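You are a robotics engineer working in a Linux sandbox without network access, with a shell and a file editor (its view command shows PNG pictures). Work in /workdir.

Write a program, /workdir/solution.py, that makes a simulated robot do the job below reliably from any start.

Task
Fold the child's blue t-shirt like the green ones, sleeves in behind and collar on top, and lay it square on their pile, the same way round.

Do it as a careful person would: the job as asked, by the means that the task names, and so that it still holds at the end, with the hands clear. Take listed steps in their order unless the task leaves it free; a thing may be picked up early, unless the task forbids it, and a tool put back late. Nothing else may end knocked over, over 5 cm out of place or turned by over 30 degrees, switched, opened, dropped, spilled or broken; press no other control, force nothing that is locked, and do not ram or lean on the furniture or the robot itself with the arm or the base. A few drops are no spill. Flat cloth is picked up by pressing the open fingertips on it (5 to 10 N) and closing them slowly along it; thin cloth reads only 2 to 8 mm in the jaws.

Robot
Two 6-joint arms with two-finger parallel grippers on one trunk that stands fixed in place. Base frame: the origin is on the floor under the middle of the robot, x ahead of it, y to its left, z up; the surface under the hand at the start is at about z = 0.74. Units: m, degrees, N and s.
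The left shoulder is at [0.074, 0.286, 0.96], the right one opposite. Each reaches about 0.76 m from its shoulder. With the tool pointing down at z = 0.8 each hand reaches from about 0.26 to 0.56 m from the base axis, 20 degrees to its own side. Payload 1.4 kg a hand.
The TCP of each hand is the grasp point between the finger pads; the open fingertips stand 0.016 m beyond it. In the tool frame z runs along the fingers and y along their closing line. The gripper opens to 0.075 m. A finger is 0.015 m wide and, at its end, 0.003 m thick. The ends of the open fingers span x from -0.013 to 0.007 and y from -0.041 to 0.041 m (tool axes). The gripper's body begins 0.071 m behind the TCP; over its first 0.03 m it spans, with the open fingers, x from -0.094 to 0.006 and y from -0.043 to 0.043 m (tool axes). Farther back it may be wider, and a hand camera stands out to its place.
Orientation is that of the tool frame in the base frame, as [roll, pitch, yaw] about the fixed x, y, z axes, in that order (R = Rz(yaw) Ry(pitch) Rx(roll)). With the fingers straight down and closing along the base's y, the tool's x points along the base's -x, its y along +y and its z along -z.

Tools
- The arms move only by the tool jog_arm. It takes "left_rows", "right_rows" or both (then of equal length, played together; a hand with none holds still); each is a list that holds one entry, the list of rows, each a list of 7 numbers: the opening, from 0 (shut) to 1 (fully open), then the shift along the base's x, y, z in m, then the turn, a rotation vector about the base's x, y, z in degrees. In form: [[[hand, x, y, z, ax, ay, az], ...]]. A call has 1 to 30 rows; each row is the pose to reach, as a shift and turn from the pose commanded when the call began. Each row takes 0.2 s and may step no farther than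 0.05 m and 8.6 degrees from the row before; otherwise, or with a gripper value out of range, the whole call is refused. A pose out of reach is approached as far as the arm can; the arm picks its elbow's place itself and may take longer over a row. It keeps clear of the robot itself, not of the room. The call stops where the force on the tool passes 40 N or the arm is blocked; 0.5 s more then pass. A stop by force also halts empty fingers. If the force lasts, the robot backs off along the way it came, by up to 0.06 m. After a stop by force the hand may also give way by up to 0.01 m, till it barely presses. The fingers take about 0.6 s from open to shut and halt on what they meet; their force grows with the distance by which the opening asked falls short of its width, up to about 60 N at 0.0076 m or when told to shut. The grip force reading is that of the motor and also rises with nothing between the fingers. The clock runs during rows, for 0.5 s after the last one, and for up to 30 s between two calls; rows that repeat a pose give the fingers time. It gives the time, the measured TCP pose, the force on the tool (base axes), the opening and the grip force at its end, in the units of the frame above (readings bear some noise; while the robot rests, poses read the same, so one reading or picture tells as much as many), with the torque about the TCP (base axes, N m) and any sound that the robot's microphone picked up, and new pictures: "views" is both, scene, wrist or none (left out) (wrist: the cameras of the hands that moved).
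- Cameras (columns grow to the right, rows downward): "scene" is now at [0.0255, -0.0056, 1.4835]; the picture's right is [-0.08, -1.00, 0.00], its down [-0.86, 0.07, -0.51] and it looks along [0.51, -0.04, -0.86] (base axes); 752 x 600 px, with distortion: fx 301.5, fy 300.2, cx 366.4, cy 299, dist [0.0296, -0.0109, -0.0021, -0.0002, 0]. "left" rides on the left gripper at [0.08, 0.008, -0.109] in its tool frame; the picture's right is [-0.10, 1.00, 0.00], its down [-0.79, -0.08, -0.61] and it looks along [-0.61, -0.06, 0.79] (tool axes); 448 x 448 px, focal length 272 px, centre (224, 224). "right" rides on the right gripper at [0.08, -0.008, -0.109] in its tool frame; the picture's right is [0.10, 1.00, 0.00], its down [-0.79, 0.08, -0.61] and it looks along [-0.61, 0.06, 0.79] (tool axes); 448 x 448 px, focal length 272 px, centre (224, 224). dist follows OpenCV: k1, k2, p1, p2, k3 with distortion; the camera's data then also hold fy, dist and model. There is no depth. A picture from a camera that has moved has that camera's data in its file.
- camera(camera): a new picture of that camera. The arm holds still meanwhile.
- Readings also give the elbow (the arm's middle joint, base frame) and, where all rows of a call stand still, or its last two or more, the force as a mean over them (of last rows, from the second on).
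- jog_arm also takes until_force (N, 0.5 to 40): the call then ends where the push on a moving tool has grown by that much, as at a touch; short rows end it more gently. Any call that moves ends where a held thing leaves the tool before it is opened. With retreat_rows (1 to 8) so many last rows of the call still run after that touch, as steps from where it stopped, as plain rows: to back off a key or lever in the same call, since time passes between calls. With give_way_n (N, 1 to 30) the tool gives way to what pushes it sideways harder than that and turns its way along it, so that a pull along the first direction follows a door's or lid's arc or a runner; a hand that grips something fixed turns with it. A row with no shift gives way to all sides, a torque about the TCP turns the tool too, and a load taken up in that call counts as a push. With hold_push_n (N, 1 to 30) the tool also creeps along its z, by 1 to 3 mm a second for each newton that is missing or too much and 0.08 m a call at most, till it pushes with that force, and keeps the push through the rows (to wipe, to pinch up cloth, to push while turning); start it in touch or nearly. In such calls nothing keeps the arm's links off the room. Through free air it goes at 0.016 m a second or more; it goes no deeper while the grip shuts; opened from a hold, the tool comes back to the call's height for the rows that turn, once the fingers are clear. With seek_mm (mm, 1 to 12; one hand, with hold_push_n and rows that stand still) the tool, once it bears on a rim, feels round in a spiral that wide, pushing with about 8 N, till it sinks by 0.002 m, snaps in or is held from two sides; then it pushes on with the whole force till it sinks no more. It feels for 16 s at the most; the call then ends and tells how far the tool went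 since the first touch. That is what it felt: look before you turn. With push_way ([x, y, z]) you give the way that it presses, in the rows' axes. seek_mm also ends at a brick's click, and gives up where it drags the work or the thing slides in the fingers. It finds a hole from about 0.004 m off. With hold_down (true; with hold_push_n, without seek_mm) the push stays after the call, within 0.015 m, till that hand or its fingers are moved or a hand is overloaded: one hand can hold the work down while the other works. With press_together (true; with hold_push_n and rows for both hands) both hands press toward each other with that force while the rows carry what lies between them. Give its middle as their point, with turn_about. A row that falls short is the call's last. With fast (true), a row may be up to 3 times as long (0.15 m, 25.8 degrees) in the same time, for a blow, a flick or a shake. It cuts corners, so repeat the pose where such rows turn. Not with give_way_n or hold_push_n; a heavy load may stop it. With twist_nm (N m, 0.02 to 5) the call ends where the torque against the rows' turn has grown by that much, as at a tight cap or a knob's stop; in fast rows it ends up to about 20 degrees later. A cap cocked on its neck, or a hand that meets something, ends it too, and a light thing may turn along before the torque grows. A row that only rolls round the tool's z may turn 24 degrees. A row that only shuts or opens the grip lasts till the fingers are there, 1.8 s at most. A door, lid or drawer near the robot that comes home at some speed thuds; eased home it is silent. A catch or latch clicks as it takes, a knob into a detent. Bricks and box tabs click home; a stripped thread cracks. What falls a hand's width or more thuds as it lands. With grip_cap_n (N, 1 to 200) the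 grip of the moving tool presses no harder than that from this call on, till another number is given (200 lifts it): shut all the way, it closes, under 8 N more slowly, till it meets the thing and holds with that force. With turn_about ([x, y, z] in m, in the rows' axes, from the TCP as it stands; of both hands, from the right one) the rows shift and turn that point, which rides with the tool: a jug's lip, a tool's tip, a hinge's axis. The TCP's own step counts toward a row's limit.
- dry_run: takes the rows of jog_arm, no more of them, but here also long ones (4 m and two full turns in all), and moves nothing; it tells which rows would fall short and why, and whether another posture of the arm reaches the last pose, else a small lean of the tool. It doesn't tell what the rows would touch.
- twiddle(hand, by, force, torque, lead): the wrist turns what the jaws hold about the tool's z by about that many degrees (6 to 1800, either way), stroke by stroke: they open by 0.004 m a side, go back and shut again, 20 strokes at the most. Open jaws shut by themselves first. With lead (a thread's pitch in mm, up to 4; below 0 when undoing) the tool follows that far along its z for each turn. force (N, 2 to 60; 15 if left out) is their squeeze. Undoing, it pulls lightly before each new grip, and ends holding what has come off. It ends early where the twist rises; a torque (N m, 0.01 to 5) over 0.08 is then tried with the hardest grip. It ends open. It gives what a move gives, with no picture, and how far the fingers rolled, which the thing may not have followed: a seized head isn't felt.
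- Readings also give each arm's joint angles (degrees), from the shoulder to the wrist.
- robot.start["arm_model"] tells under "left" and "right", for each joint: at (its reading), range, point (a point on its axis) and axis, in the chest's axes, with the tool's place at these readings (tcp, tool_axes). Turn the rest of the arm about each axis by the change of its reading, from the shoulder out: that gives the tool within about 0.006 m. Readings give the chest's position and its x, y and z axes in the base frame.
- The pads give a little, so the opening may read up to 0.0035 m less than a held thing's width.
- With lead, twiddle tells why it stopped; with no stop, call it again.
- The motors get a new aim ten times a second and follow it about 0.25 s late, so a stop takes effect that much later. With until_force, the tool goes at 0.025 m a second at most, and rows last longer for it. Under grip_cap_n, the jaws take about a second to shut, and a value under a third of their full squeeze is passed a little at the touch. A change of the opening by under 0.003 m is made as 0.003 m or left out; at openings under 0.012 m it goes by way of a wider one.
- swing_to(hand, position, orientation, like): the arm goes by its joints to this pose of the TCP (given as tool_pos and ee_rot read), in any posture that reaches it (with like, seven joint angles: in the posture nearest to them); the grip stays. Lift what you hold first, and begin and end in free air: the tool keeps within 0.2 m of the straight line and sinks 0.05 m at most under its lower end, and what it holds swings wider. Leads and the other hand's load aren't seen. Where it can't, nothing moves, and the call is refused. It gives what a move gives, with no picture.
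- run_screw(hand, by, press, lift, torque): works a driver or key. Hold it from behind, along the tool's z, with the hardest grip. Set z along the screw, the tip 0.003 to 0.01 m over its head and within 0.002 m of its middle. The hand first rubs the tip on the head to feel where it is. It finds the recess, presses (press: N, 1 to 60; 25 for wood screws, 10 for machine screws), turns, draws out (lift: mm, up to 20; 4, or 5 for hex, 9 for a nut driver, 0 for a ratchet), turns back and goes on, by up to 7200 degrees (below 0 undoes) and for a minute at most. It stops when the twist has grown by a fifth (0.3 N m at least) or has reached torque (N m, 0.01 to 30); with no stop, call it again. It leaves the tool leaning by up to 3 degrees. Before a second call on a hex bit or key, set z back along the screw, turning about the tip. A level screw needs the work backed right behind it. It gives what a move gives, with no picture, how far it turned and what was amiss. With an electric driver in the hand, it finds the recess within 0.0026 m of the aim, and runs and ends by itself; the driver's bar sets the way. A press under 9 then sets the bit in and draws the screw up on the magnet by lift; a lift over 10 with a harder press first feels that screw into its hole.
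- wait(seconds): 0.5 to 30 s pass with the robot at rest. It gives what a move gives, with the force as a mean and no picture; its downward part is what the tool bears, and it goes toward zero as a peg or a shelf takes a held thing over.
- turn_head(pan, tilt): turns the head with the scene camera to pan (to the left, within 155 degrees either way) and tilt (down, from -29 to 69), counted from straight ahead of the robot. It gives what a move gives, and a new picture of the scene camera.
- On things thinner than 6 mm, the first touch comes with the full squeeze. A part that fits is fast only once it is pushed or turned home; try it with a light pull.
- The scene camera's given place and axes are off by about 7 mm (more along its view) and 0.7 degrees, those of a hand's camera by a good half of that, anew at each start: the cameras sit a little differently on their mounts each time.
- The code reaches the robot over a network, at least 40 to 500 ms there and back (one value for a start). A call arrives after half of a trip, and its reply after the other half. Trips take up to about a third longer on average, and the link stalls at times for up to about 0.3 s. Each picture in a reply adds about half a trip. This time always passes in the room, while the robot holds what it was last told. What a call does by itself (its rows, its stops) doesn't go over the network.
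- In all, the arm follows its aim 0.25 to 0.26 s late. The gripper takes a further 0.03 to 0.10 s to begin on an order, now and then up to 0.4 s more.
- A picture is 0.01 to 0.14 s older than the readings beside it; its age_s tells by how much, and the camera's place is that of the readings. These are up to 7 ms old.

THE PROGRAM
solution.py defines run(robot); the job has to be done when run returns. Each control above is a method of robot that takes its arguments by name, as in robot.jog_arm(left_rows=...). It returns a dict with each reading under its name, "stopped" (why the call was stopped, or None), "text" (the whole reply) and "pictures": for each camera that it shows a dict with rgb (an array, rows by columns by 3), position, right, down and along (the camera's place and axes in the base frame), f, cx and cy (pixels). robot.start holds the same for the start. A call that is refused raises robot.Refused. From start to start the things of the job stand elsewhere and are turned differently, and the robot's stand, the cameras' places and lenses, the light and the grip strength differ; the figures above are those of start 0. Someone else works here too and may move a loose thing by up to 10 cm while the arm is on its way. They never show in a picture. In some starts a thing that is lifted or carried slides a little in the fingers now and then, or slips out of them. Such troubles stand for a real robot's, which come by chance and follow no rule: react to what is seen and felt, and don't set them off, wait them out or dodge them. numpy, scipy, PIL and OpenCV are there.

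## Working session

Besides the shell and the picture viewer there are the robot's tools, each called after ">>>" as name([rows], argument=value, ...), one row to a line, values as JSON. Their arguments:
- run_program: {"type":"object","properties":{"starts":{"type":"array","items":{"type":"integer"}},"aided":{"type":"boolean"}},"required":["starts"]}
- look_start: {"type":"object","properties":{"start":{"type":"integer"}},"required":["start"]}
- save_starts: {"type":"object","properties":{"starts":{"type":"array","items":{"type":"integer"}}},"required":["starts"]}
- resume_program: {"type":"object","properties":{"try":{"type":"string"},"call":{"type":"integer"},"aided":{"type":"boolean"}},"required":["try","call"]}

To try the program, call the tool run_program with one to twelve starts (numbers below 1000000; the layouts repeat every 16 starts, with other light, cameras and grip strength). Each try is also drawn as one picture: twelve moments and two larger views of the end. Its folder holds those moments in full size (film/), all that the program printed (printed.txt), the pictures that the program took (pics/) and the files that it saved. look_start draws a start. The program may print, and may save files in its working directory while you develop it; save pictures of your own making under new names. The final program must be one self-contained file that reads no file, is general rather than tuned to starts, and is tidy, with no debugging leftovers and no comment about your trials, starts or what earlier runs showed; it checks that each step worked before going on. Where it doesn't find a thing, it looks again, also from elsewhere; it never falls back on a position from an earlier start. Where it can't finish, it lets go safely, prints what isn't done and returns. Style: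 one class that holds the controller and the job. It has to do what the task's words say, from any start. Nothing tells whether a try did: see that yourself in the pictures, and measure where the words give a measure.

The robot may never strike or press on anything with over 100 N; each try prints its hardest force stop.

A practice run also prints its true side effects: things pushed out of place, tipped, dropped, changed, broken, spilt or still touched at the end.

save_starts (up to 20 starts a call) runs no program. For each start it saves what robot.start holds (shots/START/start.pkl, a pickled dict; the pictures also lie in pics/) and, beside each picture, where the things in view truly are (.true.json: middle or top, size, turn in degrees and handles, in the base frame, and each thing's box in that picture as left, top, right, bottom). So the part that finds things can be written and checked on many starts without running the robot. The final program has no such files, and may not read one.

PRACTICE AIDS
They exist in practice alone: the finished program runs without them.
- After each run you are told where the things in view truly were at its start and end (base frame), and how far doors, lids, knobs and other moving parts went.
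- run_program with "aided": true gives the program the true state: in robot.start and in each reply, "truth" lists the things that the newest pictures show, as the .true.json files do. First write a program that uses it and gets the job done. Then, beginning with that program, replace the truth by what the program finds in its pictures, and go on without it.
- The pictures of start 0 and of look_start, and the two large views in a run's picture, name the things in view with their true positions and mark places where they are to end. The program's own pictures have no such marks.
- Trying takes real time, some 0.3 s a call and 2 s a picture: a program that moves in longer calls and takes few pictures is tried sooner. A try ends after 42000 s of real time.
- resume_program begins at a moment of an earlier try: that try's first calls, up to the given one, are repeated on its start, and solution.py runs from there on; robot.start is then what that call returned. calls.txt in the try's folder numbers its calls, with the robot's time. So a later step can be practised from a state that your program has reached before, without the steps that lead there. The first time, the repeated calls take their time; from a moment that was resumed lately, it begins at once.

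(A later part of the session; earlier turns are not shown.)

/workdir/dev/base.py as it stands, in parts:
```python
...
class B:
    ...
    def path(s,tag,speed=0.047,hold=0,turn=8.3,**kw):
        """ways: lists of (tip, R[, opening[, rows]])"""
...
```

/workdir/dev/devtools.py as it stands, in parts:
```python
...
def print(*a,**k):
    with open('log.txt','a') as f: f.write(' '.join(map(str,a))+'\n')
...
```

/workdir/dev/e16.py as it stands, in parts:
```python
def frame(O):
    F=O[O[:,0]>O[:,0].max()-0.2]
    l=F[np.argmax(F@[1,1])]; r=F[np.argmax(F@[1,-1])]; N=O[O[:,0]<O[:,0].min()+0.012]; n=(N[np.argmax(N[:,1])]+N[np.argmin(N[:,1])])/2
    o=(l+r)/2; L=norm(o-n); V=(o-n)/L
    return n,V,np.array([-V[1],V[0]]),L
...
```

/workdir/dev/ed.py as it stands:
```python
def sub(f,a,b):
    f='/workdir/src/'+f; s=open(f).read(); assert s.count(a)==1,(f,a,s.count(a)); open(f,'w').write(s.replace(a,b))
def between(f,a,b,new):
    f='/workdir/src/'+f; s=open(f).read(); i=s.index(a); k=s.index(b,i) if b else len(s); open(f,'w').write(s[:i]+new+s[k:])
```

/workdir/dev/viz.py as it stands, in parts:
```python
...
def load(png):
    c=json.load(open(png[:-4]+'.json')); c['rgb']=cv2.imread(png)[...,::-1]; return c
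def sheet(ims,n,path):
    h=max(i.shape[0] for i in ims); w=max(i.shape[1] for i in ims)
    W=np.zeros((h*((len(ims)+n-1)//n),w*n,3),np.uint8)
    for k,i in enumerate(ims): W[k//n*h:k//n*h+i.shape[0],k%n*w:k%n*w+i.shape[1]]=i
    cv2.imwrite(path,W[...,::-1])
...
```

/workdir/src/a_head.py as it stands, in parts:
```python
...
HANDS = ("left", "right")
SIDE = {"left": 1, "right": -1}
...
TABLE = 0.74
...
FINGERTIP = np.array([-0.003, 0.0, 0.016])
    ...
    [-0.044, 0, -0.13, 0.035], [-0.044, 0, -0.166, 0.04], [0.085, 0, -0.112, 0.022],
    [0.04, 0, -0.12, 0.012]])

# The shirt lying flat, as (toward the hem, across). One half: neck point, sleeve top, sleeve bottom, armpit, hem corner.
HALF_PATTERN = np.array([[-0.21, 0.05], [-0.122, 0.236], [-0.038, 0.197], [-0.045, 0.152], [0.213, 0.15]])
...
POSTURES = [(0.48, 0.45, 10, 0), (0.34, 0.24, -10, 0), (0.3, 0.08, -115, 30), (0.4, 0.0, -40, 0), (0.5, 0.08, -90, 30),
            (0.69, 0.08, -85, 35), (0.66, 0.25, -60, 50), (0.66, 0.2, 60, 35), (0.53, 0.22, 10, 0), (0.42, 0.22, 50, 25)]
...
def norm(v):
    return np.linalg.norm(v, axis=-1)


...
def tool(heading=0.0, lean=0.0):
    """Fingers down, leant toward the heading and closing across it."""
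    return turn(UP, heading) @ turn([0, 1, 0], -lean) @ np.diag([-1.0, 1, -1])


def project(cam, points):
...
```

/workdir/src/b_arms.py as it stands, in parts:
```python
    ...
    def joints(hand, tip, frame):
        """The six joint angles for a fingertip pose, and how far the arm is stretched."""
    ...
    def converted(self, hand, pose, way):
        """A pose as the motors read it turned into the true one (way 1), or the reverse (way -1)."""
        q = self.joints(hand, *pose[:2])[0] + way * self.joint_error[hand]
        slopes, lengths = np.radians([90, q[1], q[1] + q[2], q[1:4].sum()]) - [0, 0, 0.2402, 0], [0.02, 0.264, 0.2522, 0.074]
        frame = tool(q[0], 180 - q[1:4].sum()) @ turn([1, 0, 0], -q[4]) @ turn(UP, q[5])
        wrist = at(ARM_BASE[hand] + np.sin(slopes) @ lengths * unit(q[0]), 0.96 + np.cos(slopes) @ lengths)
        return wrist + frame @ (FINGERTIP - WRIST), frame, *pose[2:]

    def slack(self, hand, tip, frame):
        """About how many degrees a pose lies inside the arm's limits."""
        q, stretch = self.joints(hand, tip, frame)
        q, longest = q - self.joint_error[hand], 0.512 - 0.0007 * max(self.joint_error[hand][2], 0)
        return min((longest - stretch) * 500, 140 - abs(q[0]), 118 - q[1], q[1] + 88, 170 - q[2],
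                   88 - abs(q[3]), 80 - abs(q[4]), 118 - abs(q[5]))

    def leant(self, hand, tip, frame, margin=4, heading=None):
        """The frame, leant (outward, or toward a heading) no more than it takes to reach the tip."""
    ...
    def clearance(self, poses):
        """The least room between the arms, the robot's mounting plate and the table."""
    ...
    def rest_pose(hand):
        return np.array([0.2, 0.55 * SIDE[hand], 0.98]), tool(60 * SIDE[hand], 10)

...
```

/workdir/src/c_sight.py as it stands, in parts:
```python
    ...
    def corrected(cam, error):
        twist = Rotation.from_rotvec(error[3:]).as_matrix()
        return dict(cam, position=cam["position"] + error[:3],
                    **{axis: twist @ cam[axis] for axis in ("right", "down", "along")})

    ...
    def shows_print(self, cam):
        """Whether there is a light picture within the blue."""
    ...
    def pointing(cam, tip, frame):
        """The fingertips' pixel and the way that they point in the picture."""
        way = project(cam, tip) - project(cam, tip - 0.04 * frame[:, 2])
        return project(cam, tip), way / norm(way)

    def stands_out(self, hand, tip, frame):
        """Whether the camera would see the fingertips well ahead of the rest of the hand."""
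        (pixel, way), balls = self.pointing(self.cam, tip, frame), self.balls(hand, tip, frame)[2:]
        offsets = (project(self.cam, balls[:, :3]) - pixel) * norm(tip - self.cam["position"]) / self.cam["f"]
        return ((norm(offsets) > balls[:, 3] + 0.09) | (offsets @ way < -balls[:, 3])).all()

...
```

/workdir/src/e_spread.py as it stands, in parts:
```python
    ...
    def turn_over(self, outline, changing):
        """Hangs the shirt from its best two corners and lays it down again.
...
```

```bash
cd /workdir && cat dev/devtools.py dev/lib.py dev/lanes.py dev/viz.py dev/cal7.py dev/v4.py dev/flat.py dev/v1.py
```

```text
import time, pickle, sys
np.set_printoptions(precision=3,suppress=True,linewidth=160)
def print(*a,**k):
    with open('log.txt','a') as f: f.write(' '.join(map(str,a))+'\n')
class Tap:
    """logs calls, keeps pictures and state"""
    def __init__(s,robot): s.r=robot; s.start=robot.start; s.Refused=robot.Refused; s.n=0; s.t0=time.time(); s.job=None; s.tag=''
    def who(s):
        f=sys._getframe(2); names=[]
        while f and len(names)<2:
            if f.f_code.co_name not in('move','carry','survey','<dictcomp>','look','photo'): names.append(f.f_code.co_name)
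            f=f.f_back
        return names
    def jog_arm(s,**k):
        rep=s.r.jog_arm(**k); j=s.job; j.reading=rep
        o=f"{'<'.join(s.who())} t={rep['t']:.1f} w={time.time()-s.t0:.0f}"+(f" STOP={rep['stopped']}" if rep['stopped'] else '')
        for h in HANDS:
            if h+'_rows' in k: o+=f" |{h[0]} {j.tip(h)} e{np.round(1000*(j.tip(h)-j.aim[h][0])).astype(int)} F{np.round(rep[h+'_force']).astype(int)} w{rep[h+'_gripper_width']*1000:.1f}"
        print(o)
        for l in rep['text'].split('\n'):
            if not l.startswith(('t:','left_','right_','chest','head pan','left joints','right joints','truth','stopped')): print('     >',l[:200])
        s.dump(rep['t']); return rep
    def dump(s,t):
        d={k:(tuple(v) if isinstance(v,Place) else v) for k,v in vars(s.job).items() if k not in('robot','reading','cam','background') and not callable(v)}
        with open('state.pkl','ab') as f: pickle.dump((t,d),f)
    def camera(s,camera):
        rep=s.r.camera(camera=camera); j=s.job; s.n+=1; c=rep['pictures'][camera]
        if s.who()[0] in('show_hand',): return rep
        if s.who()[0]=='has_moved' and not j.__dict__.get('keep'): return rep
        if camera=='scene' and hasattr(j,'corrected'): c=j.corrected(c,j.camera_error)
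        tr=rep.get('truth',[]); tr=tr['things'] if isinstance(tr,dict) else tr
        pickle.dump(dict(c,truth=tr,tips={h:j.tip(h) for h in HANDS},Rs={h:j.pose(h)[1] for h in HANDS},open=dict(j.opening),table=j.table,pile=j.pile and tuple(j.pile),origin=j.origin),open(f'p{s.n:03d}_{camera}_{s.tag or s.who()[0]}.pkl','wb')); s.tag=''
        s.truth=tr
        for t in tr:
            if 'blue' in t['name']: s.K=np.array(t['own_corners']+[t['neck']]); s.blue=t; print(f'   pic{s.n} truth',s.K.tolist(),t['lies_open'],t['top_z'],[(u['centre'][:2],u['yaw']+90) for u in tr if 'green' in u['name']])
        s.dump(j.reading['t']); return rep
    def dry_run(s,**k):
        try: rep=s.r.dry_run(**k)
        except s.Refused as e: print('     dry refused',e); raise
        if 'every row' not in rep['text']: print('     dry',rep['text'][:130])
        return rep
    def __getattr__(s,k): return getattr(s.r,k)
def begin(robot,cls):
    tap=Tap(robot); j=tap.job=cls(tap)
    if 'STATE' in globals(): vars(j).update(pickle.loads(bytes.fromhex(STATE)))
    for k in('pile','home'):
        if getattr(j,k): setattr(j,k,Place(*getattr(j,k)[:2]))
    return j
def snap(j,tag,cam='scene'):
    j.robot.tag=tag; c=j.robot.camera(cam)['pictures'][cam]
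    return j.corrected(c,j.camera_error) if cam=='scene' else c
def check(j,ways,tag=''):
    rows=j.rows(ways); print('   check',tag,len(rows),'clear',round(min(j.clearance(r) for r in rows),3),'slack',[round(min(j.slack(h,*r[h][:2]) for r in rows)) for h in ways])
import sys,glob,pickle,numpy as np,cv2
sys.path.insert(0,'/workdir/dev'); import viz
exec(''.join(open(f).read() for f in sorted(glob.glob('/workdir/src/[a-y]_*.py'))))
np.set_printoptions(precision=3,suppress=True,linewidth=160)
class R_: start=pickle.load(open('/workdir/shots/0/start.pkl','rb'))
j=ShirtFolder(R_)
import __main__; __main__.Pile=namedtuple("Pile","centre heading length width"); __main__.Place=Place
def load(f): return pickle.load(open(f,'rb'))
"""lanes.py RUN SIZE PATTERN [starts]: one row per lane"""
import sys,glob,re; sys.path.insert(0,'/workdir/dev'); import viz,numpy as np
run,size,pat=sys.argv[1],int(sys.argv[2]),sys.argv[3]; rows=[]; import os; Z=os.environ.get('Z')
for d in sorted(glob.glob(f'/workdir/runs/{run}_*')):
    if len(sys.argv)>4 and d.split('start')[-1] not in sys.argv[4:]: continue
    rows.append([viz.show(f,'top',size,zoom=Z) for f in sorted(glob.glob(d+'/p*scene*.pkl')) if re.search(pat,f.split('/')[-1])])
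n=min(max(map(len,rows)),2000//size); blank=np.zeros((size,size,3),np.uint8)
viz.sheet([i for r in rows for i in (r[-n:]+[blank]*n)[:n]],n,'/workdir/tmp/r.png')
import numpy as np, cv2, pickle, json
def project(cam,P):
    d=np.asarray(P,float)-cam['position']
    z=d@np.array(cam['along']); x=d@np.array(cam['right'])/z; y=d@np.array(cam['down'])/z
    if 'dist' in cam:
        k1,k2,p1,p2,k3=cam['dist']; r2=np.minimum(x*x+y*y,4); g=1+k1*r2+k2*r2**2+k3*r2**3
        x,y=x*g+2*p1*x*y+p2*(r2+2*x*x),y*g+p1*(r2+2*y*y)+2*p2*x*y
    return np.stack([cam['cx']+cam['f']*x,cam['cy']+cam.get('fy',cam['f'])*y],-1)
def top(cam,z=0.742,res=0.002,xr=(-0.1,1.0),yr=(-0.9,0.8)):
    X,Y=np.meshgrid(np.arange(xr[1],xr[0],-res),np.arange(yr[1],yr[0],-res),indexing='ij')
    uv=project(cam,np.stack([X,Y,np.full_like(X,z)],-1)).astype(np.float32)
    return cv2.remap(np.ascontiguousarray(cam['rgb']),uv[...,0],uv[...,1],cv2.INTER_CUBIC), (lambda p:(int(round((yr[1]-p[1])/res)),int(round((xr[1]-p[0])/res))))
def load(png):
    c=json.load(open(png[:-4]+'.json')); c['rgb']=cv2.imread(png)[...,::-1]; return c
def sheet(ims,n,path):
    h=max(i.shape[0] for i in ims); w=max(i.shape[1] for i in ims)
    W=np.zeros((h*((len(ims)+n-1)//n),w*n,3),np.uint8)
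    for k,i in enumerate(ims): W[k//n*h:k//n*h+i.shape[0],k%n*w:k%n*w+i.shape[1]]=i
    cv2.imwrite(path,W[...,::-1])
COL=[(255,0,0),(255,140,0),(0,200,0),(0,255,255),(255,0,255)]
def keys(c):
    for t in c.get('truth',[]):
        if 'blue' in t['name']: return np.array(t['own_corners']+[t['neck']])
    return []
def show(f,mode='raw',size=400,crop=None,zoom=None):
    c=pickle.load(open(f,'rb')); K=keys(c)
    if mode=='top':
        if zoom:
            w=float(zoom); b=[t for t in c['truth'] if 'blue' in t['name']][0]; x,y=b['centre'][:2]
            im,px=top(c,z=b['centre'][2],res=w/size,xr=(x-w/2,x+w/2-1e-6),yr=(y-w/2,y+w/2-1e-6)); im=im.copy()
        else: im,px=top(c,res=0.75/size,xr=(0.15,0.9),yr=(-0.35,0.4) if crop is None else crop); im=im.copy()
        for k,col in zip(K,COL): cv2.circle(im,px(k),3,col,-1)
    else:
        im=np.ascontiguousarray(c['rgb']); o=np.zeros(2)
        if 'dist' in c:
            x0,y0,w=crop or (176,40,400); im=im[y0:y0+w,x0:x0+w]; o=np.array([x0,y0])
        k_=size/im.shape[0]; im=cv2.resize(im,None,fx=k_,fy=k_,interpolation=cv2.INTER_CUBIC)
        for k,col in zip(K,COL): cv2.circle(im,tuple(((project(c,k)-o)*k_).astype(int).tolist()),3,col,-1)
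        for h,t in c.get('tips',{}).items(): cv2.drawMarker(im,tuple(np.clip((project(c,t)-o)*k_,-1e4,1e4).astype(int).tolist()),(255,255,0),0,8)
    cv2.putText(im,f.split('/')[-2][-7:]+' '+f.split('/')[-1][:-4],(3,12),0,.42,(255,0,0),1)
    return im
if __name__=='__main__':
    import sys,glob
    n=int(sys.argv[1]); size=int(sys.argv[2]); ims=[]
    for a in sys.argv[3:]:
        mode='raw'
        if a.startswith('top:'): mode='top'; a=a[4:]
        for f in sorted(glob.glob(a)): ims.append(show(f,mode,size))
    sheet(ims,n,'/workdir/tmp/r.png')
import sys,glob; sys.path.insert(0,'/workdir/dev'); from lib import *
ims=[]
for D in sorted(glob.glob('/workdir/runs/039_*')):
    empty,data,ce,je=load(D+'/cal.pkl'); j.joint_error=je; cam=j.corrected(empty,ce); print(D[-2:],np.round(ce*1000).astype(int),je['left'].round(1),je['right'].round(1)); R={h:[] for h in HANDS}
    for d in data:
        t,f=j.converted(d['hand'],(d['tip'],d['frame']),1); e=norm(project(cam,t+f@d['found'][0])-d['found'][1]) if d['found'] else 99; R[d['hand']].append(round(float(e),1))
        if e>2.5:
            im=cv2.resize(d['crop'][10:70,10:70],None,fx=4,fy=4,interpolation=cv2.INTER_CUBIC); P=lambda u:tuple(((np.array(u)-d['o']-10+0.5)*4).astype(int).tolist())
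            cv2.drawMarker(im,P(project(empty,d['tip'])),(255,255,0),0,8); cv2.drawMarker(im,P(project(cam,t)),(0,255,0),0,8)
            if d['found']: cv2.circle(im,P(d['found'][1]),2,(255,0,0),-1)
            cv2.putText(im,D[-2:],(3,12),0,.42,(255,0,0),1); ims.append(im)
    print('  ',*R.values()); print('  ',' '.join(l.strip()[5:].replace('Place(centre=array','').replace('heading=np.float64','')[:44] for l in open(D+'/log.txt') if l.startswith(('TOUCH','PILE'))))
if ims: viz.sheet(ims,8,'/workdir/tmp/r.png')
class J(ShirtFolder):
    def find_fingertips(j,cam,tip,frame):
        r=super().find_fingertips(cam,tip,frame); u,v=np.clip(project(cam,tip).astype(int),40,[711,559])
        DATA.append(dict(hand=min(HANDS,key=lambda h:norm(j.tip(h)-tip)),tip=tip,frame=frame,found=r,o=(u-40,v-40),crop=cam['rgb'][v-40:v+40,u-40:u+40].copy())); return r
DATA=[]
def run(robot):
    j=begin(robot,J); j.rest(*HANDS); j.reading=robot.turn_head(pan=0,tilt=58); O=j.survey(); empty=j.cam; t=time.time(); j.calibrate()
    pickle.dump((empty,DATA,j.camera_error,j.joint_error),open('cal.pkl','wb')); print('CAL',time.time()-t,j.camera_error*1000,j.joint_error)
    O=j.survey(); j.table=j.find_table(j.cam,O.mean(axis=0)); j.pile=j.find_pile(j.cam); print('PILE',j.pile)
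    if j.table is None or j.pile is None or abs(j.table[0])>10 or abs(O.mean(axis=0)[1])>0.22: return
    for hand in HANDS:
        for x,y,hd,lean in((0.69,0.145,0,0),(0.36,0.23,0,0),(0.32,0.08,-115,30)):
            p=np.array([x,y*SIDE[hand]]); tip=at(p,TABLE); frame=j.leant(hand,tip,tool(hd*SIDE[hand],lean),4,hd*SIDE[hand]); c=j.balls(hand,tip,frame)[5]
            if any(cv2.pointPolygonTest(O.astype(np.float32),q.tolist(),True)>-0.03 or j.covers_pile(q,0.03) for q in([p,c[:2]] if c[2]<0.84 else [p])): continue
            j.move({hand:j.way_to(hand,tip,frame,0.0)+[(j.pressed(hand,tip,0),frame,None,2),(j.pressed(hand,tip,5),frame,None,2),(j.pressed(hand,tip,5),frame,None,2)]}); print('TOUCH',hand,p,np.round((j.tip(hand)-tip)*1000))
            j.move({hand:[(at(p,0.88),frame)]})
        j.rest(hand)
"""all laid-flat states with truth: checks fit_flat"""
import sys,glob; sys.path.insert(0,'/workdir/dev'); from lib import *
def states(runs):
    for d in sorted(sum((glob.glob(f'/workdir/runs/{r}_*') for r in runs),[])):
        last=None
        for f in sorted(glob.glob(d+'/p*scene*.pkl')):
            c=load(f); b=[t for t in c['truth'] if 'blue' in t['name']]
            if not b: continue
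            K=np.array(b[0]['own_corners']+[b[0]['neck']])
            if K[:2,0].min()>0.65 and K[4,0]<0.42 and K[:,2].max()<0.8 and abs(K[0,1]-K[1,1])>0.2 and abs(K[2,1]-K[3,1])>0.25:
                if last is None or np.abs(last-K).max()>0.01: yield f,c,K
                last=K
if __name__=='__main__':
    ims=[]
    for f,c,K in states(sys.argv[1:]):
        if 'fold' in f.split('/')[-1]: continue
        O=j.outline(c); j.heading=0; j.table=c['table']
        neck,hd,fit=j.fit_flat(O); th=bearing((K[0]+K[1])/2-K[4])
        print(len(ims),f[14:32],'neck',neck,'err',neck-K[4,:2],'hd',round(hd,1),round(th,1),'fit',round(fit,2),'print',j.shows_print(c),'edge',round(c['table'][1],2))
        ims.append(viz.show(f,'top',280,zoom=0.6))
    viz.sheet(ims,7,'/workdir/tmp/r.png')
class J(ShirtFolder):
    H=(0.065,0.15)
    def fold_over(self, p, q, heading):
        hands = sorted(HANDS, key=lambda hand: max(norm(p - ARM_BASE[hand]), norm(q - ARM_BASE[hand])))
        rise = self.H[0] + self.H[1] * norm(q - p)
        for back, hand in itertools.product(np.arange(0, 0.07, 0.005), hands):
            start = p - back * unit(heading)
            for cost, (tip, frame) in self.grips(hand, start, heading + 90, heading)[:1]:
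                arc = [at(start + (q - p) * share, TABLE + 0.014 + rise * height)
                       for share, height in ((0.05,0.2),(0.3,0.65),(0.6,1),(0.85,0.85),(1,0.4),(1,0))]
                level = tool(bearing(frame[:2, 1]) - 90)
                way = {hand: [(point, self.leant(hand, point, level)) for point in arc]}
                if cost < 60 and self.can_pinch({hand: (tip, frame)}, way):
                    print('FOLD',p,q,back,hand,[np.round(f[:,2],2).tolist() for f in (frame,way[hand][2][1],way[hand][-1][1])],frame[:,1])
                    if self.pinch({hand: (tip, frame)}) and self.carry({hand:way[hand][:3]}, 0.035):
                        snap(self,'apex'); self.carry({hand:way[hand][3:]}, 0.035); snap(self,'down')
                        self.let_go({hand: 0.032 * (q - p) / norm(q - p)})
                        return True
                    return self.put_down()
        return None
def run(robot):
    global SLEEVE_FOLD,HEM_FOLD
    SLEEVE_FOLD,HEM_FOLD=0.094,0.093
    j=begin(robot,J); O=j.survey(); neck,hd,fit=j.fit_flat(O); print(neck,hd,fit)
    hd=j.fold(O,neck,hd); O=j.survey(TABLE+0.012); print(j.measure(O,hd))
```

```bash
cd /workdir && python dev/cal7.py 039 2>&1 | tail -40
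```

```text
48 [  5  -1   1  -4   6 -11] [ 0.5 -0.  -0.1 -0.4  0.3 -2.6] [-0.7  0.9 -1.4  2.2 -0.   5.5]
   [1.0, 0.4, 9.7, 1.5, 1.2, 5.9, 0.9, 10.7, 0.8, 4.6] [2.2, 0.9, 7.6, 1.5, 2.4, 4.9, 0.7, 6.0, 0.8, 0.6]
   ([ 0.499, -0.511]), (16.753452858987373))  left [0.69  0.145] [-3. -0.  8.]  left [0.36 0.23] [-6.  1. -1.]  left [0.32 0.08] [-3.  3.  3.]  right [ 0.36 -0.23] [-6. -1. -1.]  right [ 0.32 -0.08] [-3. -2.  4.]
49 [ 3 -8 -1 -2  5 27] [ 0.9  0.4 -0.5  1.3  1.1 -5.1] [ 0.7  0.  -0.3 -1.1 -2.3  1.3]
   [1.8, 0.9, 14.2, 0.7, 0.9, 12.6, 1.5, 1.4, 0.1, 0.7] [0.3, 0.2, 8.4, 2.4, 0.2, 7.9, 0.6, 8.4, 1.0, 6.5]
   ([ 0.151, -0.632]), (20.83902825070527))
50 [ 0  2 -1 -4  5 -8] [-0.1  0.   0.1  0.7  2.1 -4.5] [-0.2 -0.5  1.  -0.6  0.5 -8. ]
   [1.1, 0.7, 14.5, 0.8, 0.5, 13.9, 0.7, 4.4, 0.1, 0.7] [1.4, 0.4, 8.8, 2.6, 0.8, 6.1, 5.1, 0.3, 0.5]
   ([ 0.502, -0.493]), (8.145575300025143))  left [0.69  0.145] [-3.  2.  6.]  left [0.36 0.23] [-6.  2. -1.]  left [0.32 0.08] [-4.  2.  4.]  right [ 0.36 -0.23] [-4. -1. -1.]  right [ 0.32 -0.08] [-2. -1.  7.]
51 [ -6  -2   8 -10   2 -15] [-0.5  0.5 -1.   0.4  1.8  2.1] [-0.4  0.7 -0.9  1.8 -0.   3.8]
   [1.3, 1.5, 4.2, 0.8, 0.5, 7.7, 1.6, 2.6, 0.6] [1.0, 0.6, 13.0, 0.4, 1.6, 11.1, 1.4, 2.3, 1.0, 0.5]
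   ([ 0.539, -0.32 ]), (-6.208745059120929))  left [0.36 0.23] [-6.  2. -1.]  right [ 0.69  -0.145] [-3. -1.  8.]  right [ 0.36 -0.23] [-6. -0. -0.]  right [ 0.32 -0.08] [-3. -2.  5.]
52 [-3  0 -2  4 11 16] [-0.2  0.1 -0.1  0.1  2.1 -3.3] [ 0.3 -0.3  0.4 -0.7 -2.8  6.7]
   [2.4, 0.3, 13.6, 0.6, 0.7, 12.0, 1.2, 2.8, 0.1] [0.1, 0.6, 15.5, 1.7, 0.1, 13.9, 0.7, 7.2, 0.5, 4.2]
   ([ 0.498, -0.3  ]), (-2.9627584411474572))  left [0.36 0.23] [-6.  2. -1.]  left [0.32 0.08] [-4.  3.  4.]  right [ 0.69  -0.145] [-3. -2.  6.]
53 [-1 -2  3 -3  6 -4] [ 0.5  1.2 -2.2  1.8 -0.1  3.5] [ 0.5 -0.1  0.1 -0.7 -1.   2.3]
   [0.6, 1.7, 6.5, 1.0, 0.9, 8.0, 1.9, 2.8, 0.4, 0.6] [0.6, 0.3, 11.1, 0.8, 0.8, 1.6, 1.2, 4.6, 0.5]
   ([ 0.676, -0.05 ]), (73.76602386270514))
54 [-3 -3  6 18  0  1] [ 0.8  0.9 -1.3  2.5  1.1 -2.8] [ 0.1  0.2 -0.6 -0.2 -0.6  2.1]
   [1.3, 1.0, 13.0, 0.4, 1.7, 10.8, 1.7, 0.7, 1.1, 0.6] [0.8, 1.0, 7.3, 1.9, 1.1, 5.9, 1.2, 7.0, 0.6]
   ([ 0.514, -0.411]), (-16.188799821756675))  left [0.69  0.145] [-2.  0. 10.]  left [0.36 0.23] [-7.  2. -1.]  left [0.32 0.08] [-2.  1.  4.]  right [ 0.36 -0.23] [-5. -2. -0.]  right [ 0.32 -0.08] [-5. -3.  2.]
55 [ 4  2  3 -3  1  7] [-0.1  0.4 -0.9 -0.1  1.3 -6.2] [-1.5  0.5 -0.9  0.7  0.9  7.1]
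   [0.9, 0.1, 11.5, 1.7, 0.8, 9.7, 1.0, 7.2, 0.4, 4.5] [0.6, 1.1, 8.6, 1.1, 1.3, 1.5, 0.6, 8.8, 0.4, 4.1]
   ([ 0.485, -0.359]), (1.664183810710682))  left [0.69  0.145] [-3.  2.  6.]  left [0.36 0.23] [-5.  1. -0.]  left [0.32 0.08] [-4.  3.  3.]  right [ 0.36 -0.23] [-6. -2. -1.]  right [ 0.32 -0.08] [-4. -2.  3.]
57 [-17  13   1 -19   7 -13] [-0.3 -1.1  1.7 -2.3  1.4  0.7] [-0.4  3.8 -5.2  9.1 -1.4  1.4]
   [0.4, 0.7, 9.8, 1.9, 0.5, 10.7, 0.4, 5.8, 0.4, 0.8] [0.8, 1.2, 5.5, 3.1, 1.2, 16.3, 0.6, 0.6, 1.2, 0.6]
   ([ 0.459, -0.38 ]), (0.8983825567781594))  left [0.69  0.145] [-3.  2.  9.]  left [0.36 0.23] [-6.  2. -1.]  left [0.32 0.08] [-3.  3.  3.]  right [ 0.36 -0.23] [-6. -2. -1.]  right [ 0.32 -0.08] [-4. -3.  1.]
58 [-7 -1  7  4  4  9] [ 0.5  1.3 -1.9  3.4  0.  -1. ] [ 0.3 -0.   0.1  0.1 -1.5  1.9]
   [2.3, 1.1, 10.6, 0.7, 1.9, 8.0, 1.9, 0.8, 0.6, 1.0] [0.7, 0.3, 16.2, 1.0, 0.4, 8.7, 0.6, 2.9, 0.3, 2.2]
   ([ 0.455, -0.464]), (2.471411056491945))  left [0.69  0.145] [-3. -0.  8.]  left [0.36 0.23] [-6.  1. -0.]  left [0.32 0.08] [-1.  3.  6.]  right [ 0.69  -0.145] [-3. -1.  7.]
59 [ 1  0  4 -4  1  1] [-0.2  0.1 -0.3  0.1  2.3 -8.9] [-1.1  0.8 -1.2  2.2  0.3  4. ]
   [1.0, 0.3, 12.3, 2.0, 0.9, 8.8, 0.9, 5.3, 0.5, 3.5] [1.2, 0.8, 11.9, 1.0, 1.0, 6.7, 0.9, 1.9, 0.4]
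   ([ 0.419, -0.472]), (1.9113143191830773))  left [0.69  0.145] [-4.  2.  4.]  left [0.36 0.23] [-6.  1. -1.]  left [0.32 0.08] [-6.  4.  2.]  right [ 0.36 -0.23] [-4. -2. -1.]  right [ 0.32 -0.08] [-4. -2.  4.]
60 [-3 -8  6  2  5 -3] [ 0.7  0.3 -0.5  0.8 -3.  13.6] [ 0.4 -0.   0.  -0.5 -1.5  0.8]
   [3.3, 2.0, 1.6, 3.2, 1.4, 1.6, 8.9, 0.7, 0.8, 2.0] [0.9, 0.9, 7.0, 3.1, 1.0, 8.4, 1.5, 5.9, 0.4, 1.7]
   ([ 0.541, -0.443]), (-27.820692745271344))  left [0.69  0.145] [-2.  4. 12.]  left [0.36 0.23] [-4.  1. -0.]  left [0.32 0.08] [0. 1. 9.]  right [ 0.36 -0.23] [-6. -1. -1.]
```

View /workdir/tmp/r.png

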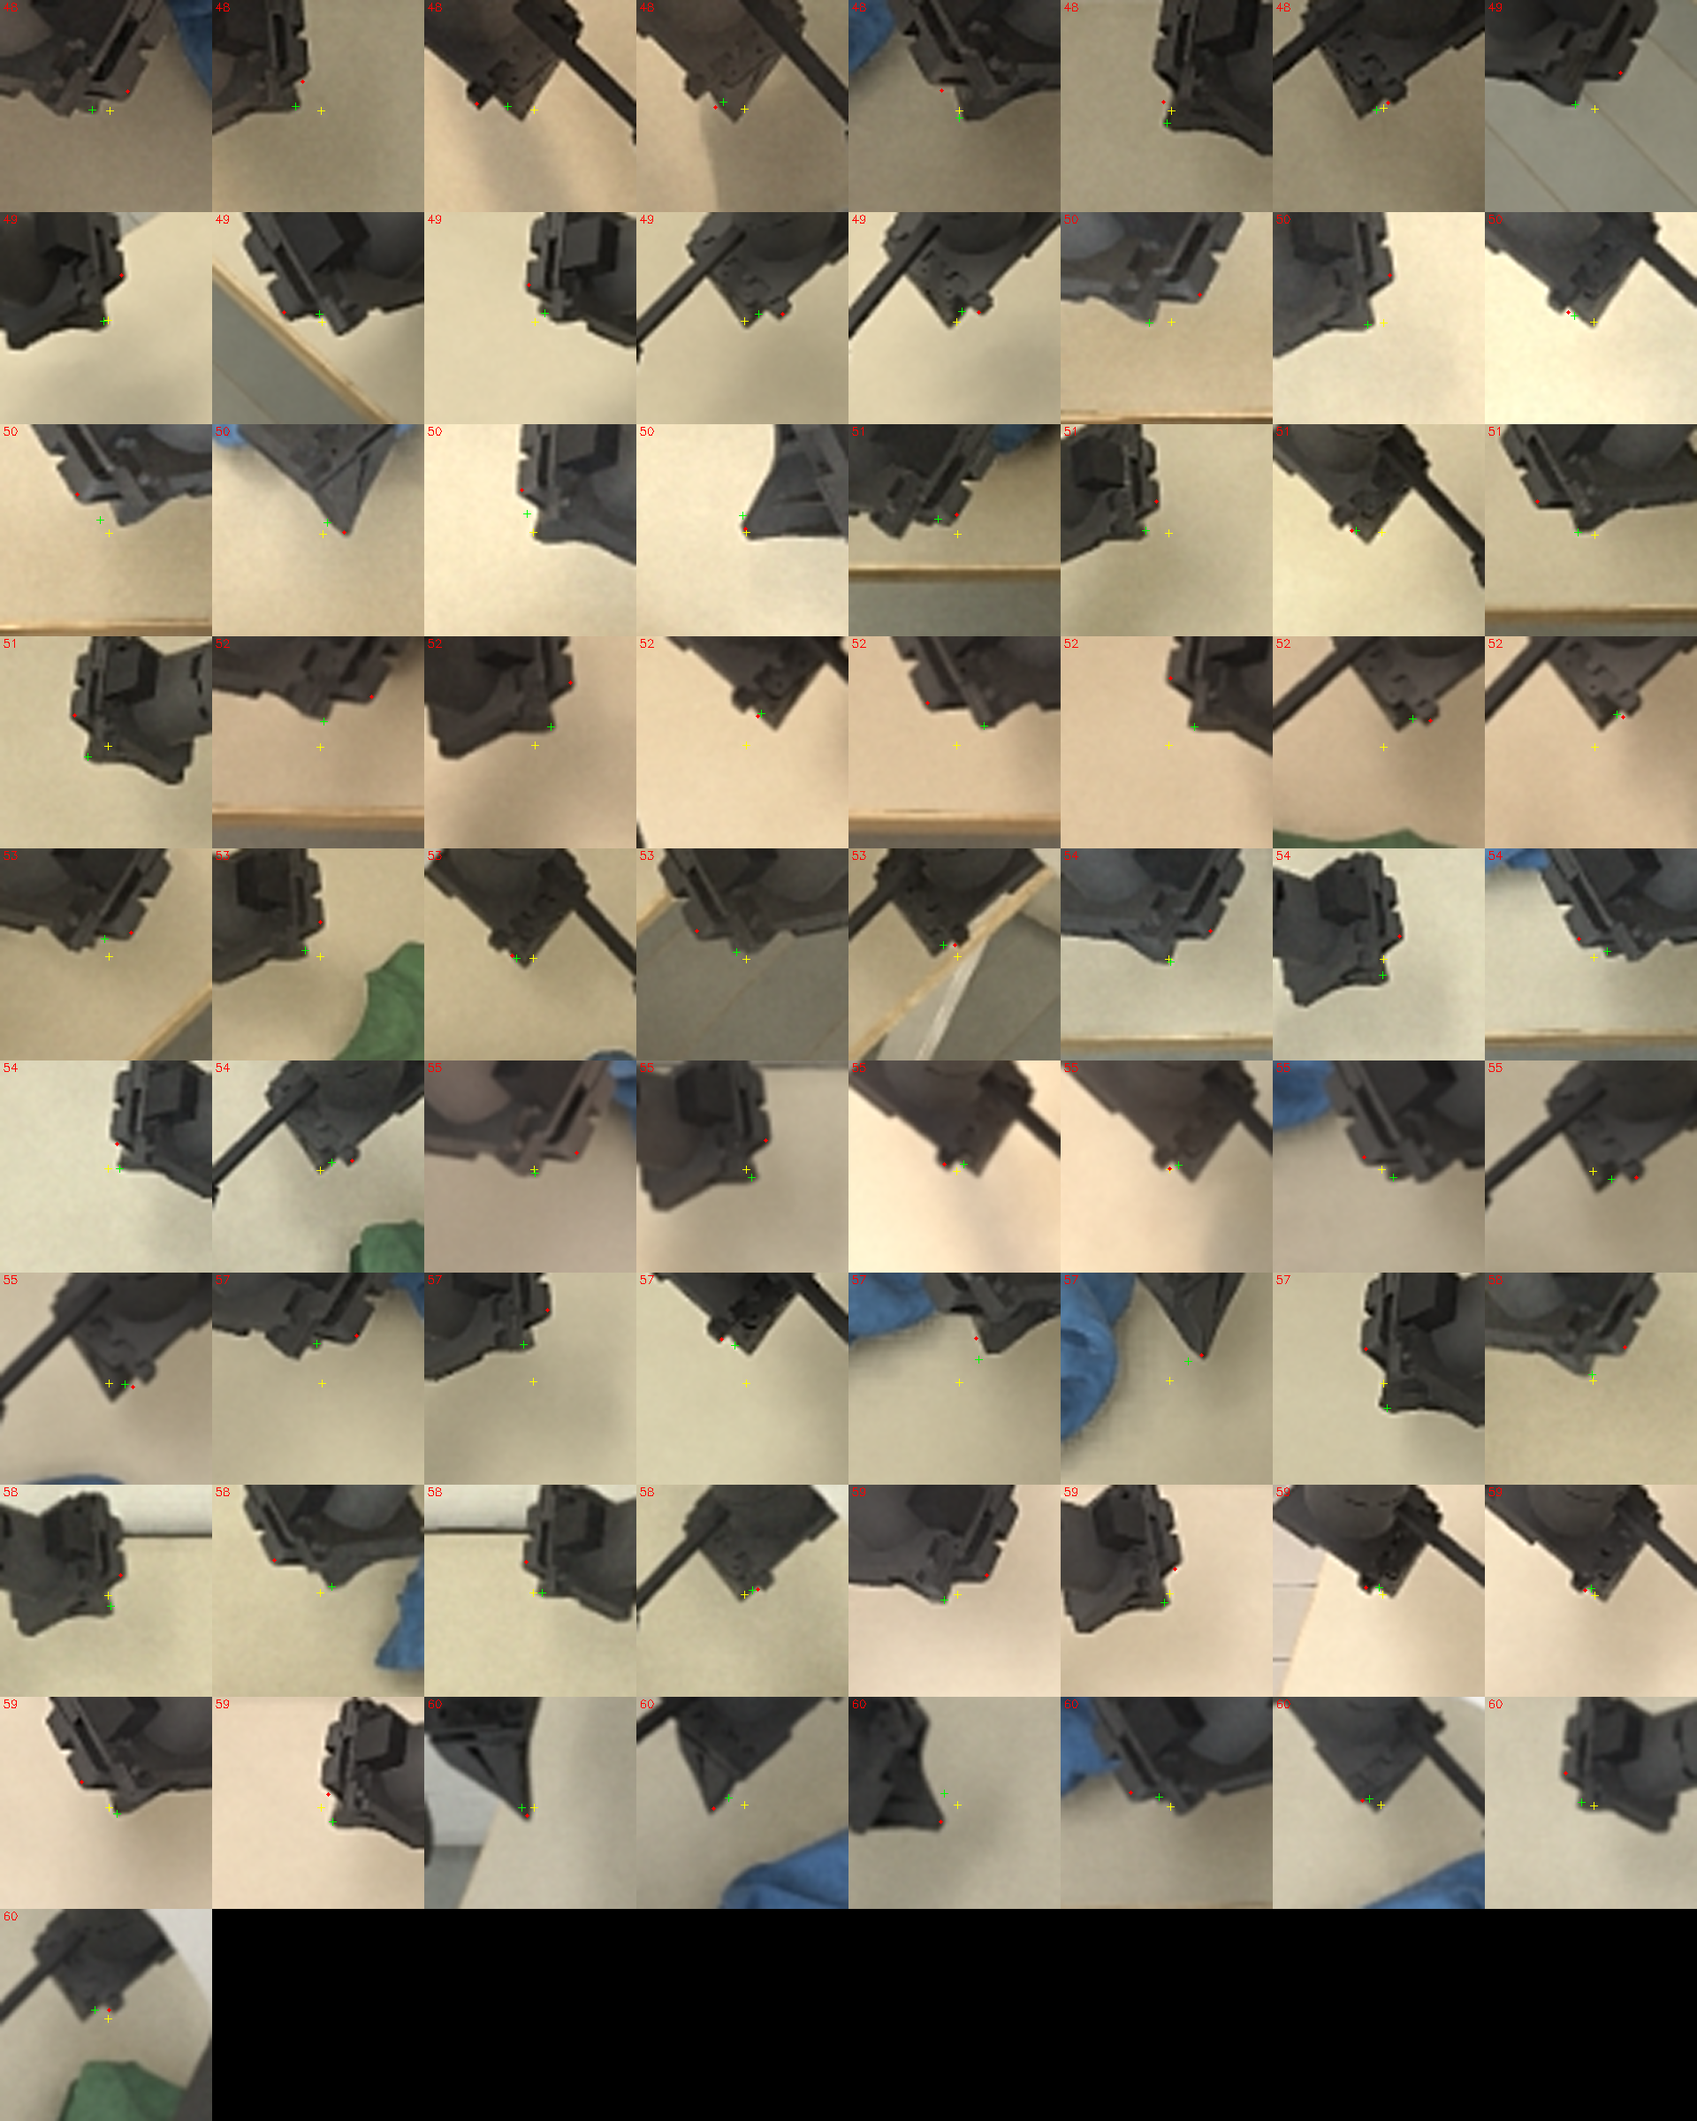

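```bash
cd /workdir && cat > dev/cal8.py <<'E'
import sys,glob; sys.path.insert(0,'/workdir/dev'); from lib import *
rows=[]
for D in sorted(glob.glob('/workdir/runs/039_*')):
    empty,data,ce,je=load(D+'/cal.pkl'); j.joint_error=je; cam=j.corrected(empty,ce)
    for d in data:
        t,f=j.converted(d['hand'],(d['tip'],d['frame']),1); e=norm(project(cam,t+f@d['found'][0])-d['found'][1]) if d['found'] else 99
        r=(d['tip']-empty['position'])@d['frame']; r/=norm(r)
        rows.append((*np.round(r*[1,SIDE[d['hand']],1],2),round(e,1)))
rows=np.array(rows)
import collections
g=collections.defaultdict(list)
for r in rows: g[(round(r[0]*7)/7,round(abs(r[1])*7)/7)].append(r[3])
for k in sorted(g): print(np.round(k,2),len(g[k]),np.round(np.median(g[k]),1),max(g[k]))
cam=empty
j.joint_error={h:np.zeros(6) for h in HANDS}; j.cam=cam
for x,y,h,l in POSTURES+[(0.3,0.08,-115,50),(0.3,0.08,-130,45),(0.32,0.12,-115,40),(0.69,0.08,-85,55),(0.66,0.2,60,55),(0.66,0.2,75,50),(0.42,0.22,70,40),(0.42,0.22,90,35),(0.7,0.15,0,0),(0.62,0.2,0,0)]:
    tip=np.array([x,y,0.85]); f=j.leant('left',tip,tool(h,l)); r=(tip-cam['position'])@f; print((x,y,h,l),r/norm(r),j.joints('left',tip,f)[0].round(),round(j.slack('left',tip,f)),j.stands_out('left',tip,f))
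E
python dev/cal8.py
```

```text
[-0.57  0.14] 19 0.5 1.1
[-0.57  0.29] 5 0.5 1.2
[-0.57  0.43] 21 1.0 3.3
[-0.43  0.29] 4 1.2 2.2
[-0.43  0.43] 25 0.8 2.4
[-0.29  0.43] 15 1.2 3.2
[-0.29  0.57] 1 0.2 0.2
[-0.14  0.29] 1 5.9 5.9
[-0.14  0.43] 47 2.2 10.7
[0.43 0.57] 20 1.0 2.4
[0.43 0.71] 24 1.1 8.9
[0.57 0.43] 1 16.2 16.2
[0.57 0.57] 4 0.8 1.2
[0.71 0.14] 1 1.6 1.6
[0.71 0.29] 29 9.8 15.5
[0.71 0.43] 17 8.4 16.3
(0.48, 0.45, 10, 0) [-0.582  0.405  0.705] [19. 54. 51. 74.  0.  9.] 12 True
(0.34, 0.24, -10, 0) [-0.356  0.389  0.85 ] [-12.  17. 111.  51.   0.  -2.] 37 True
(0.3, 0.08, -115, 30) [0.69  0.307 0.656] [-33.  14. 117.  45. -30.  81.] 37 True
(0.4, 0.0, -40, 0) [-0.388  0.325  0.862] [-41.  57.  46.  77.   0.  -1.] 8 False
(0.5, 0.08, -90, 30) [0.486 0.594 0.641] [-20.  45.  69.  54. -28.  67.] 27 True
(0.69, 0.08, -85, 35) [0.678 0.36  0.641] [-13.  68.  40.  32. -36.  67.] 4 True
(0.66, 0.25, -60, 50) [0.454 0.723 0.521] [  5.  65.  39.  48. -44.  54.] 4 True
(0.66, 0.2, 60, 35) [ 0.108 -0.286  0.952] [-17.  64.  40.  50.  36. -73.] 5 False
(0.53, 0.22, 10, 0) [-0.584  0.172  0.793] [ -8.  59.  42.  75.  -0. -18.] 6 False
(0.42, 0.22, 50, 25) [-0.145 -0.205  0.968] [-18.  20. 108.  42.  23. -66.] 46 False
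(0.3, 0.08, -115, 50) [0.873 0.307 0.38 ] [-22.  19. 118.  46. -50.  94.] 24 True
(0.3, 0.08, -130, 45) [0.886 0.227 0.405] [-25.  25. 107.  62. -43. 110.] 8 True
(0.32, 0.12, -115, 40) [0.826 0.303 0.475] [-19.  17. 115.  52. -40.  98.] 20 True
(0.69, 0.08, -85, 55) [0.841 0.389 0.376] [ -8.  71.  43.  19. -57.  64.] 6 True
(0.66, 0.2, 60, 55) [ 0.409 -0.313  0.857] [-22.  66.  44.  44.  57. -74.] 7 False
(0.66, 0.2, 75, 50) [ 0.474 -0.211  0.855] [-21.  67.  41.  52.  55. -99.] 5 False
(0.42, 0.22, 70, 40) [ 0.189 -0.378  0.907] [-26.  28. 100.  57.  40. -98.] 20 False
(0.42, 0.22, 90, 35) [-0.113  0.628  0.77 ] [ -32.   34.  165.  -84.   52. -115.] 3 False
(0.7, 0.15, 0, 0) [-0.079  0.31   0.948] [-12.  64.  44.  29.  -1. -13.] 7 False
(0.62, 0.2, 0, 0) [-0.327  0.285  0.901] [-9. 60. 41. 55. -0. -9.] 5 False
```

```bash
cd /workdir && cat > /tmp/e.py <<'E'
exec(open('/workdir/dev/ed.py').read())
sub('a_head.py','''    [0.04, 0, -0.12, 0.012]])
''','''    [0.04, 0, -0.12, 0.012]])
BODY_CORNERS = np.array([[x, y, -0.071] for x in (-0.094, 0.006) for y in (-0.043, 0.043)])
''')
between('c_sight.py','        (pixel, way), balls = self.pointing(self.cam, tip, frame), self.balls(hand, tip, frame)[2:]','        offsets =','''        pixel, way = self.pointing(self.cam, tip, frame)
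        balls = np.r_[self.balls(hand, tip, frame)[2:], np.c_[tip + (BODY_CORNERS - FINGERTIP) @ frame.T, [0.015] * 4]]
''')
E
python /tmp/e.py; cat > dev/cal9.py <<'E'
import sys,glob; sys.path.insert(0,'/workdir/dev'); from lib import *
E={True:[],False:[]}
for D in sorted(glob.glob('/workdir/runs/039_*')):
    empty,data,ce,je=load(D+'/cal.pkl'); cam=j.corrected(empty,ce); j.cam=empty
    for d in data:
        j.joint_error=je
        t,f=j.converted(d['hand'],(d['tip'],d['frame']),1); e=norm(project(cam,t+f@d['found'][0])-d['found'][1]) if d['found'] else 99
        E[bool(j.stands_out(d['hand'],d['tip'],d['frame']))].append(round(e,1))
for k in E: print(k,len(E[k]),np.sort(E[k])[[0,len(E[k])//4,len(E[k])//2,-10,-5,-2,-1]])
j.joint_error={h:np.zeros(6) for h in HANDS}
C=[]
for x,y,h,l in itertools.product(np.arange(0.3,0.72,0.06),np.arange(-0.02,0.5,0.08),range(-130,131,20),(0,15,30,45,60)):
    tip=np.array([x,y,0.85]); f=tool(h,l)
    if j.slack('left',tip,f)>6 and j.stands_out('left',tip,f) and j.clearance({'left':(tip,f),'right':j.rest_pose('right')})>0.02: C.append((x,y,h,l))
print(len(C))
def J(x,y,h,l,z=0.85):
    tip=np.array([x,y,z]); f=j.leant('left',tip,tool(h,l)); out=[]
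    for k in range(6):
        j.joint_error['left']=np.eye(6)[k]*0.1; out.append((j.converted('left',(tip,f),1)[0]-tip)*10)
    j.joint_error['left']=np.zeros(6); return tip,np.array(out).T
def H(c):
    tip,Jt=J(*c); A=np.array([project(empty,tip+Jt[:,k])-project(empty,tip) for k in range(6)]).T
    B=np.array([(project(j.corrected(empty,np.eye(6)[k]*1e-3),tip)-project(empty,tip))*1e3 for k in range(6)]).T
    return np.c_[A,B]
W=[J(*w,TABLE)[1] for w in((0.69,0.145,0,0),(0.36,0.23,0,0),(0.32,0.08,-115,30),(0.5,0.08,-90,30),(0.7,0.08,-80,30))]
P0=np.diag(1/np.array([3,3,5,8,4,4]+[0.005]*3+[0.007]*3)**2)
def score(I): P=np.linalg.inv(I)[:6,:6]; return np.sqrt([np.trace(w@P@w.T) for w in W])*1000
HS=[H(c) for c in C]; sel=list(range(0,len(C),len(C)//10))[:10]
for it in range(3):
    for s in range(10):
        I=P0+sum(HS[k].T@HS[k] for i,k in enumerate(sel) if i!=s)
        sel[s]=int(np.argmin([(score(I+h.T@h)**2).sum()+1e3*(k in sel and k!=sel[s]) for k,h in enumerate(HS)]))
print(score(P0),score(P0+sum(HS[k].T@HS[k] for k in sel)),score(P0+sum(H(c).T@H(c) for c in POSTURES)))
for k in sel: c=C[k]; print(np.round(c,2),j.joints('left',np.array([*c[:2],0.85]),tool(*c[2:]))[0].round())
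E
python dev/cal9.py
```

```text
True 98 [0.1 0.5 0.8 1.8 2.3 5.1 8.9]
False 136 [ 0.1  1.   2.8 13.  14.2 16.2 16.3]
452
[74.253 60.779 62.238 66.203 75.559] [8.277 5.448 5.235 6.852 8.466] [10.965  9.116  8.337 10.377 10.715]
[  0.3    0.06 -70.    60.  ] [-30.  -1. 159. -30. -34.  23.]
[  0.48   0.14 -50.     0.  ] [-23.  54.  52.  74.   0.  27.]
[  0.6   -0.02 -70.    60.  ] [-21.  55.  69.   7. -41.  30.]
[  0.66   0.46 -30.    60.  ] [ 25.  57.  65.  14. -45.  36.]
[  0.3    0.46 -10.    60.  ] [ 60.  -4. 154.  -0. -55.  54.]
[  0.3   -0.02 -90.    60.  ] [-37.  13. 139. -19. -44.  33.]
[  0.36   0.46 -50.    60.  ] [ 51.  31. 107.  61. -58. 112.]
[  0.3    0.38 -10.    15.  ] [ 19.  -3. 134.  36.  -7.  28.]
[   0.3     0.14 -130.     30.  ] [-23.  15. 116.  59. -29. 109.]
[  0.66   0.46 -10.    45.  ] [ 19.  55.  60.  24. -20.  22.]
```

```bash
cd /workdir && sed -i 's/\[0.015\] \* 4/[0.008] * 4/' src/c_sight.py && sed -i 's/(0,15,30,45,60)/(0,15,30,45)/; s/np.arange(-0.02,0.5,0.08)/np.arange(-0.02,0.42,0.06)/' dev/cal9.py && python dev/cal9.py
```

```text
True 123 [0.1 0.5 0.9 2.  3.1 5.1 8.9]
False 111 [ 0.3  1.3  4.6 13.  14.2 16.2 16.3]
429
[74.253 60.779 62.238 66.203 75.559] [8.933 6.279 5.877 7.613 9.06 ] [10.965  9.116  8.337 10.377 10.715]
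[  0.3    0.04 -90.    45.  ] [-34.   6. 134.  11. -36.  47.]
[  0.66   0.4  -10.    45.  ] [ 13.  50.  69.  18. -16.  17.]
[  0.3    0.34 -10.    15.  ] [ 10.  -6. 136.  35.  -5.  19.]
[  0.66   0.28 -30.    45.  ] [  3.  50.  68.  22. -23.  25.]
[  0.3   0.4 -30.   45. ] [ 44.  -7. 145.  27. -43.  68.]
[  0.48   0.1  -70.     0.  ] [-29.  58.  45.  77.   0.  41.]
[  0.66   0.4  -30.    45.  ] [ 16.  58.  54.  34. -31.  36.]
[  0.42   0.4  -70.    45.  ] [ 31.  33.  95.  63. -44. 105.]
[ 0.54  0.28 90.   30.  ] [  -9.   57.   48.   81.   30. -100.]
[   0.3    -0.02 -110.     45.  ] [-40.  21. 113.  27. -42.  63.]
```

```bash
cd /workdir && cat > /tmp/e.py <<'E'
exec(open('/workdir/dev/ed.py').read())
between('a_head.py','POSTURES = ','TURNS','''POSTURES = [(0.48, 0.45, 10, 0), (0.66, 0.4, -10, 45), (0.66, 0.28, -30, 45), (0.66, 0.25, -60, 50), (0.5, 0.08, -90, 30),
            (0.3, 0.04, -90, 45), (0.48, 0.1, -70, 0), (0.34, 0.24, -10, 0), (0.3, 0.34, -10, 15), (0.54, 0.28, 90, 30)]
''')
E
python /tmp/e.py; ls runs/035_start48 | head -50; grep -c . runs/035_start48/log.txt; cat > dev/pr.py <<'E'
import sys,glob; sys.path.insert(0,'/workdir/dev'); from lib import *
ims=[]
for f in sorted(glob.glob('/workdir/runs/03[345]_*/p*turn_over.pkl')):
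    c=load(f); r=j.shows_print(c); im=cv2.resize(np.ascontiguousarray(c['rgb'][150:500,180:560]),None,fx=.62,fy=.62); cv2.putText(im,f[14:32]+str(r),(3,12),0,.42,(255,0,0),1); ims.append(im)
viz.sheet(ims,8,'/workdir/tmp/r.png'); print(len(ims))
E
python dev/pr.py
```

```text
calls.txt
film.png
log.txt
p001_scene_prepare.pkl
p008_scene_find_shirt.pkl
p009_scene_find_shirt.pkl
p011_scene_find_shirt.pkl
p013_scene_turn_over.pkl
p014_scene_find_shirt.pkl
p016_scene_find_shirt.pkl
p018_scene_turn_over.pkl
p019_scene_find_shirt.pkl
p021_scene_turn_over.pkl
p022_scene_find_shirt.pkl
p024_scene_turn_over.pkl
p025_scene_find_shirt.pkl
p027_scene_turn_over.pkl
p028_scene_find_shirt.pkl
p030_scene_turn_over.pkl
p031_scene_work.pkl
printed.txt
solution.py
state.pkl
109
67
```

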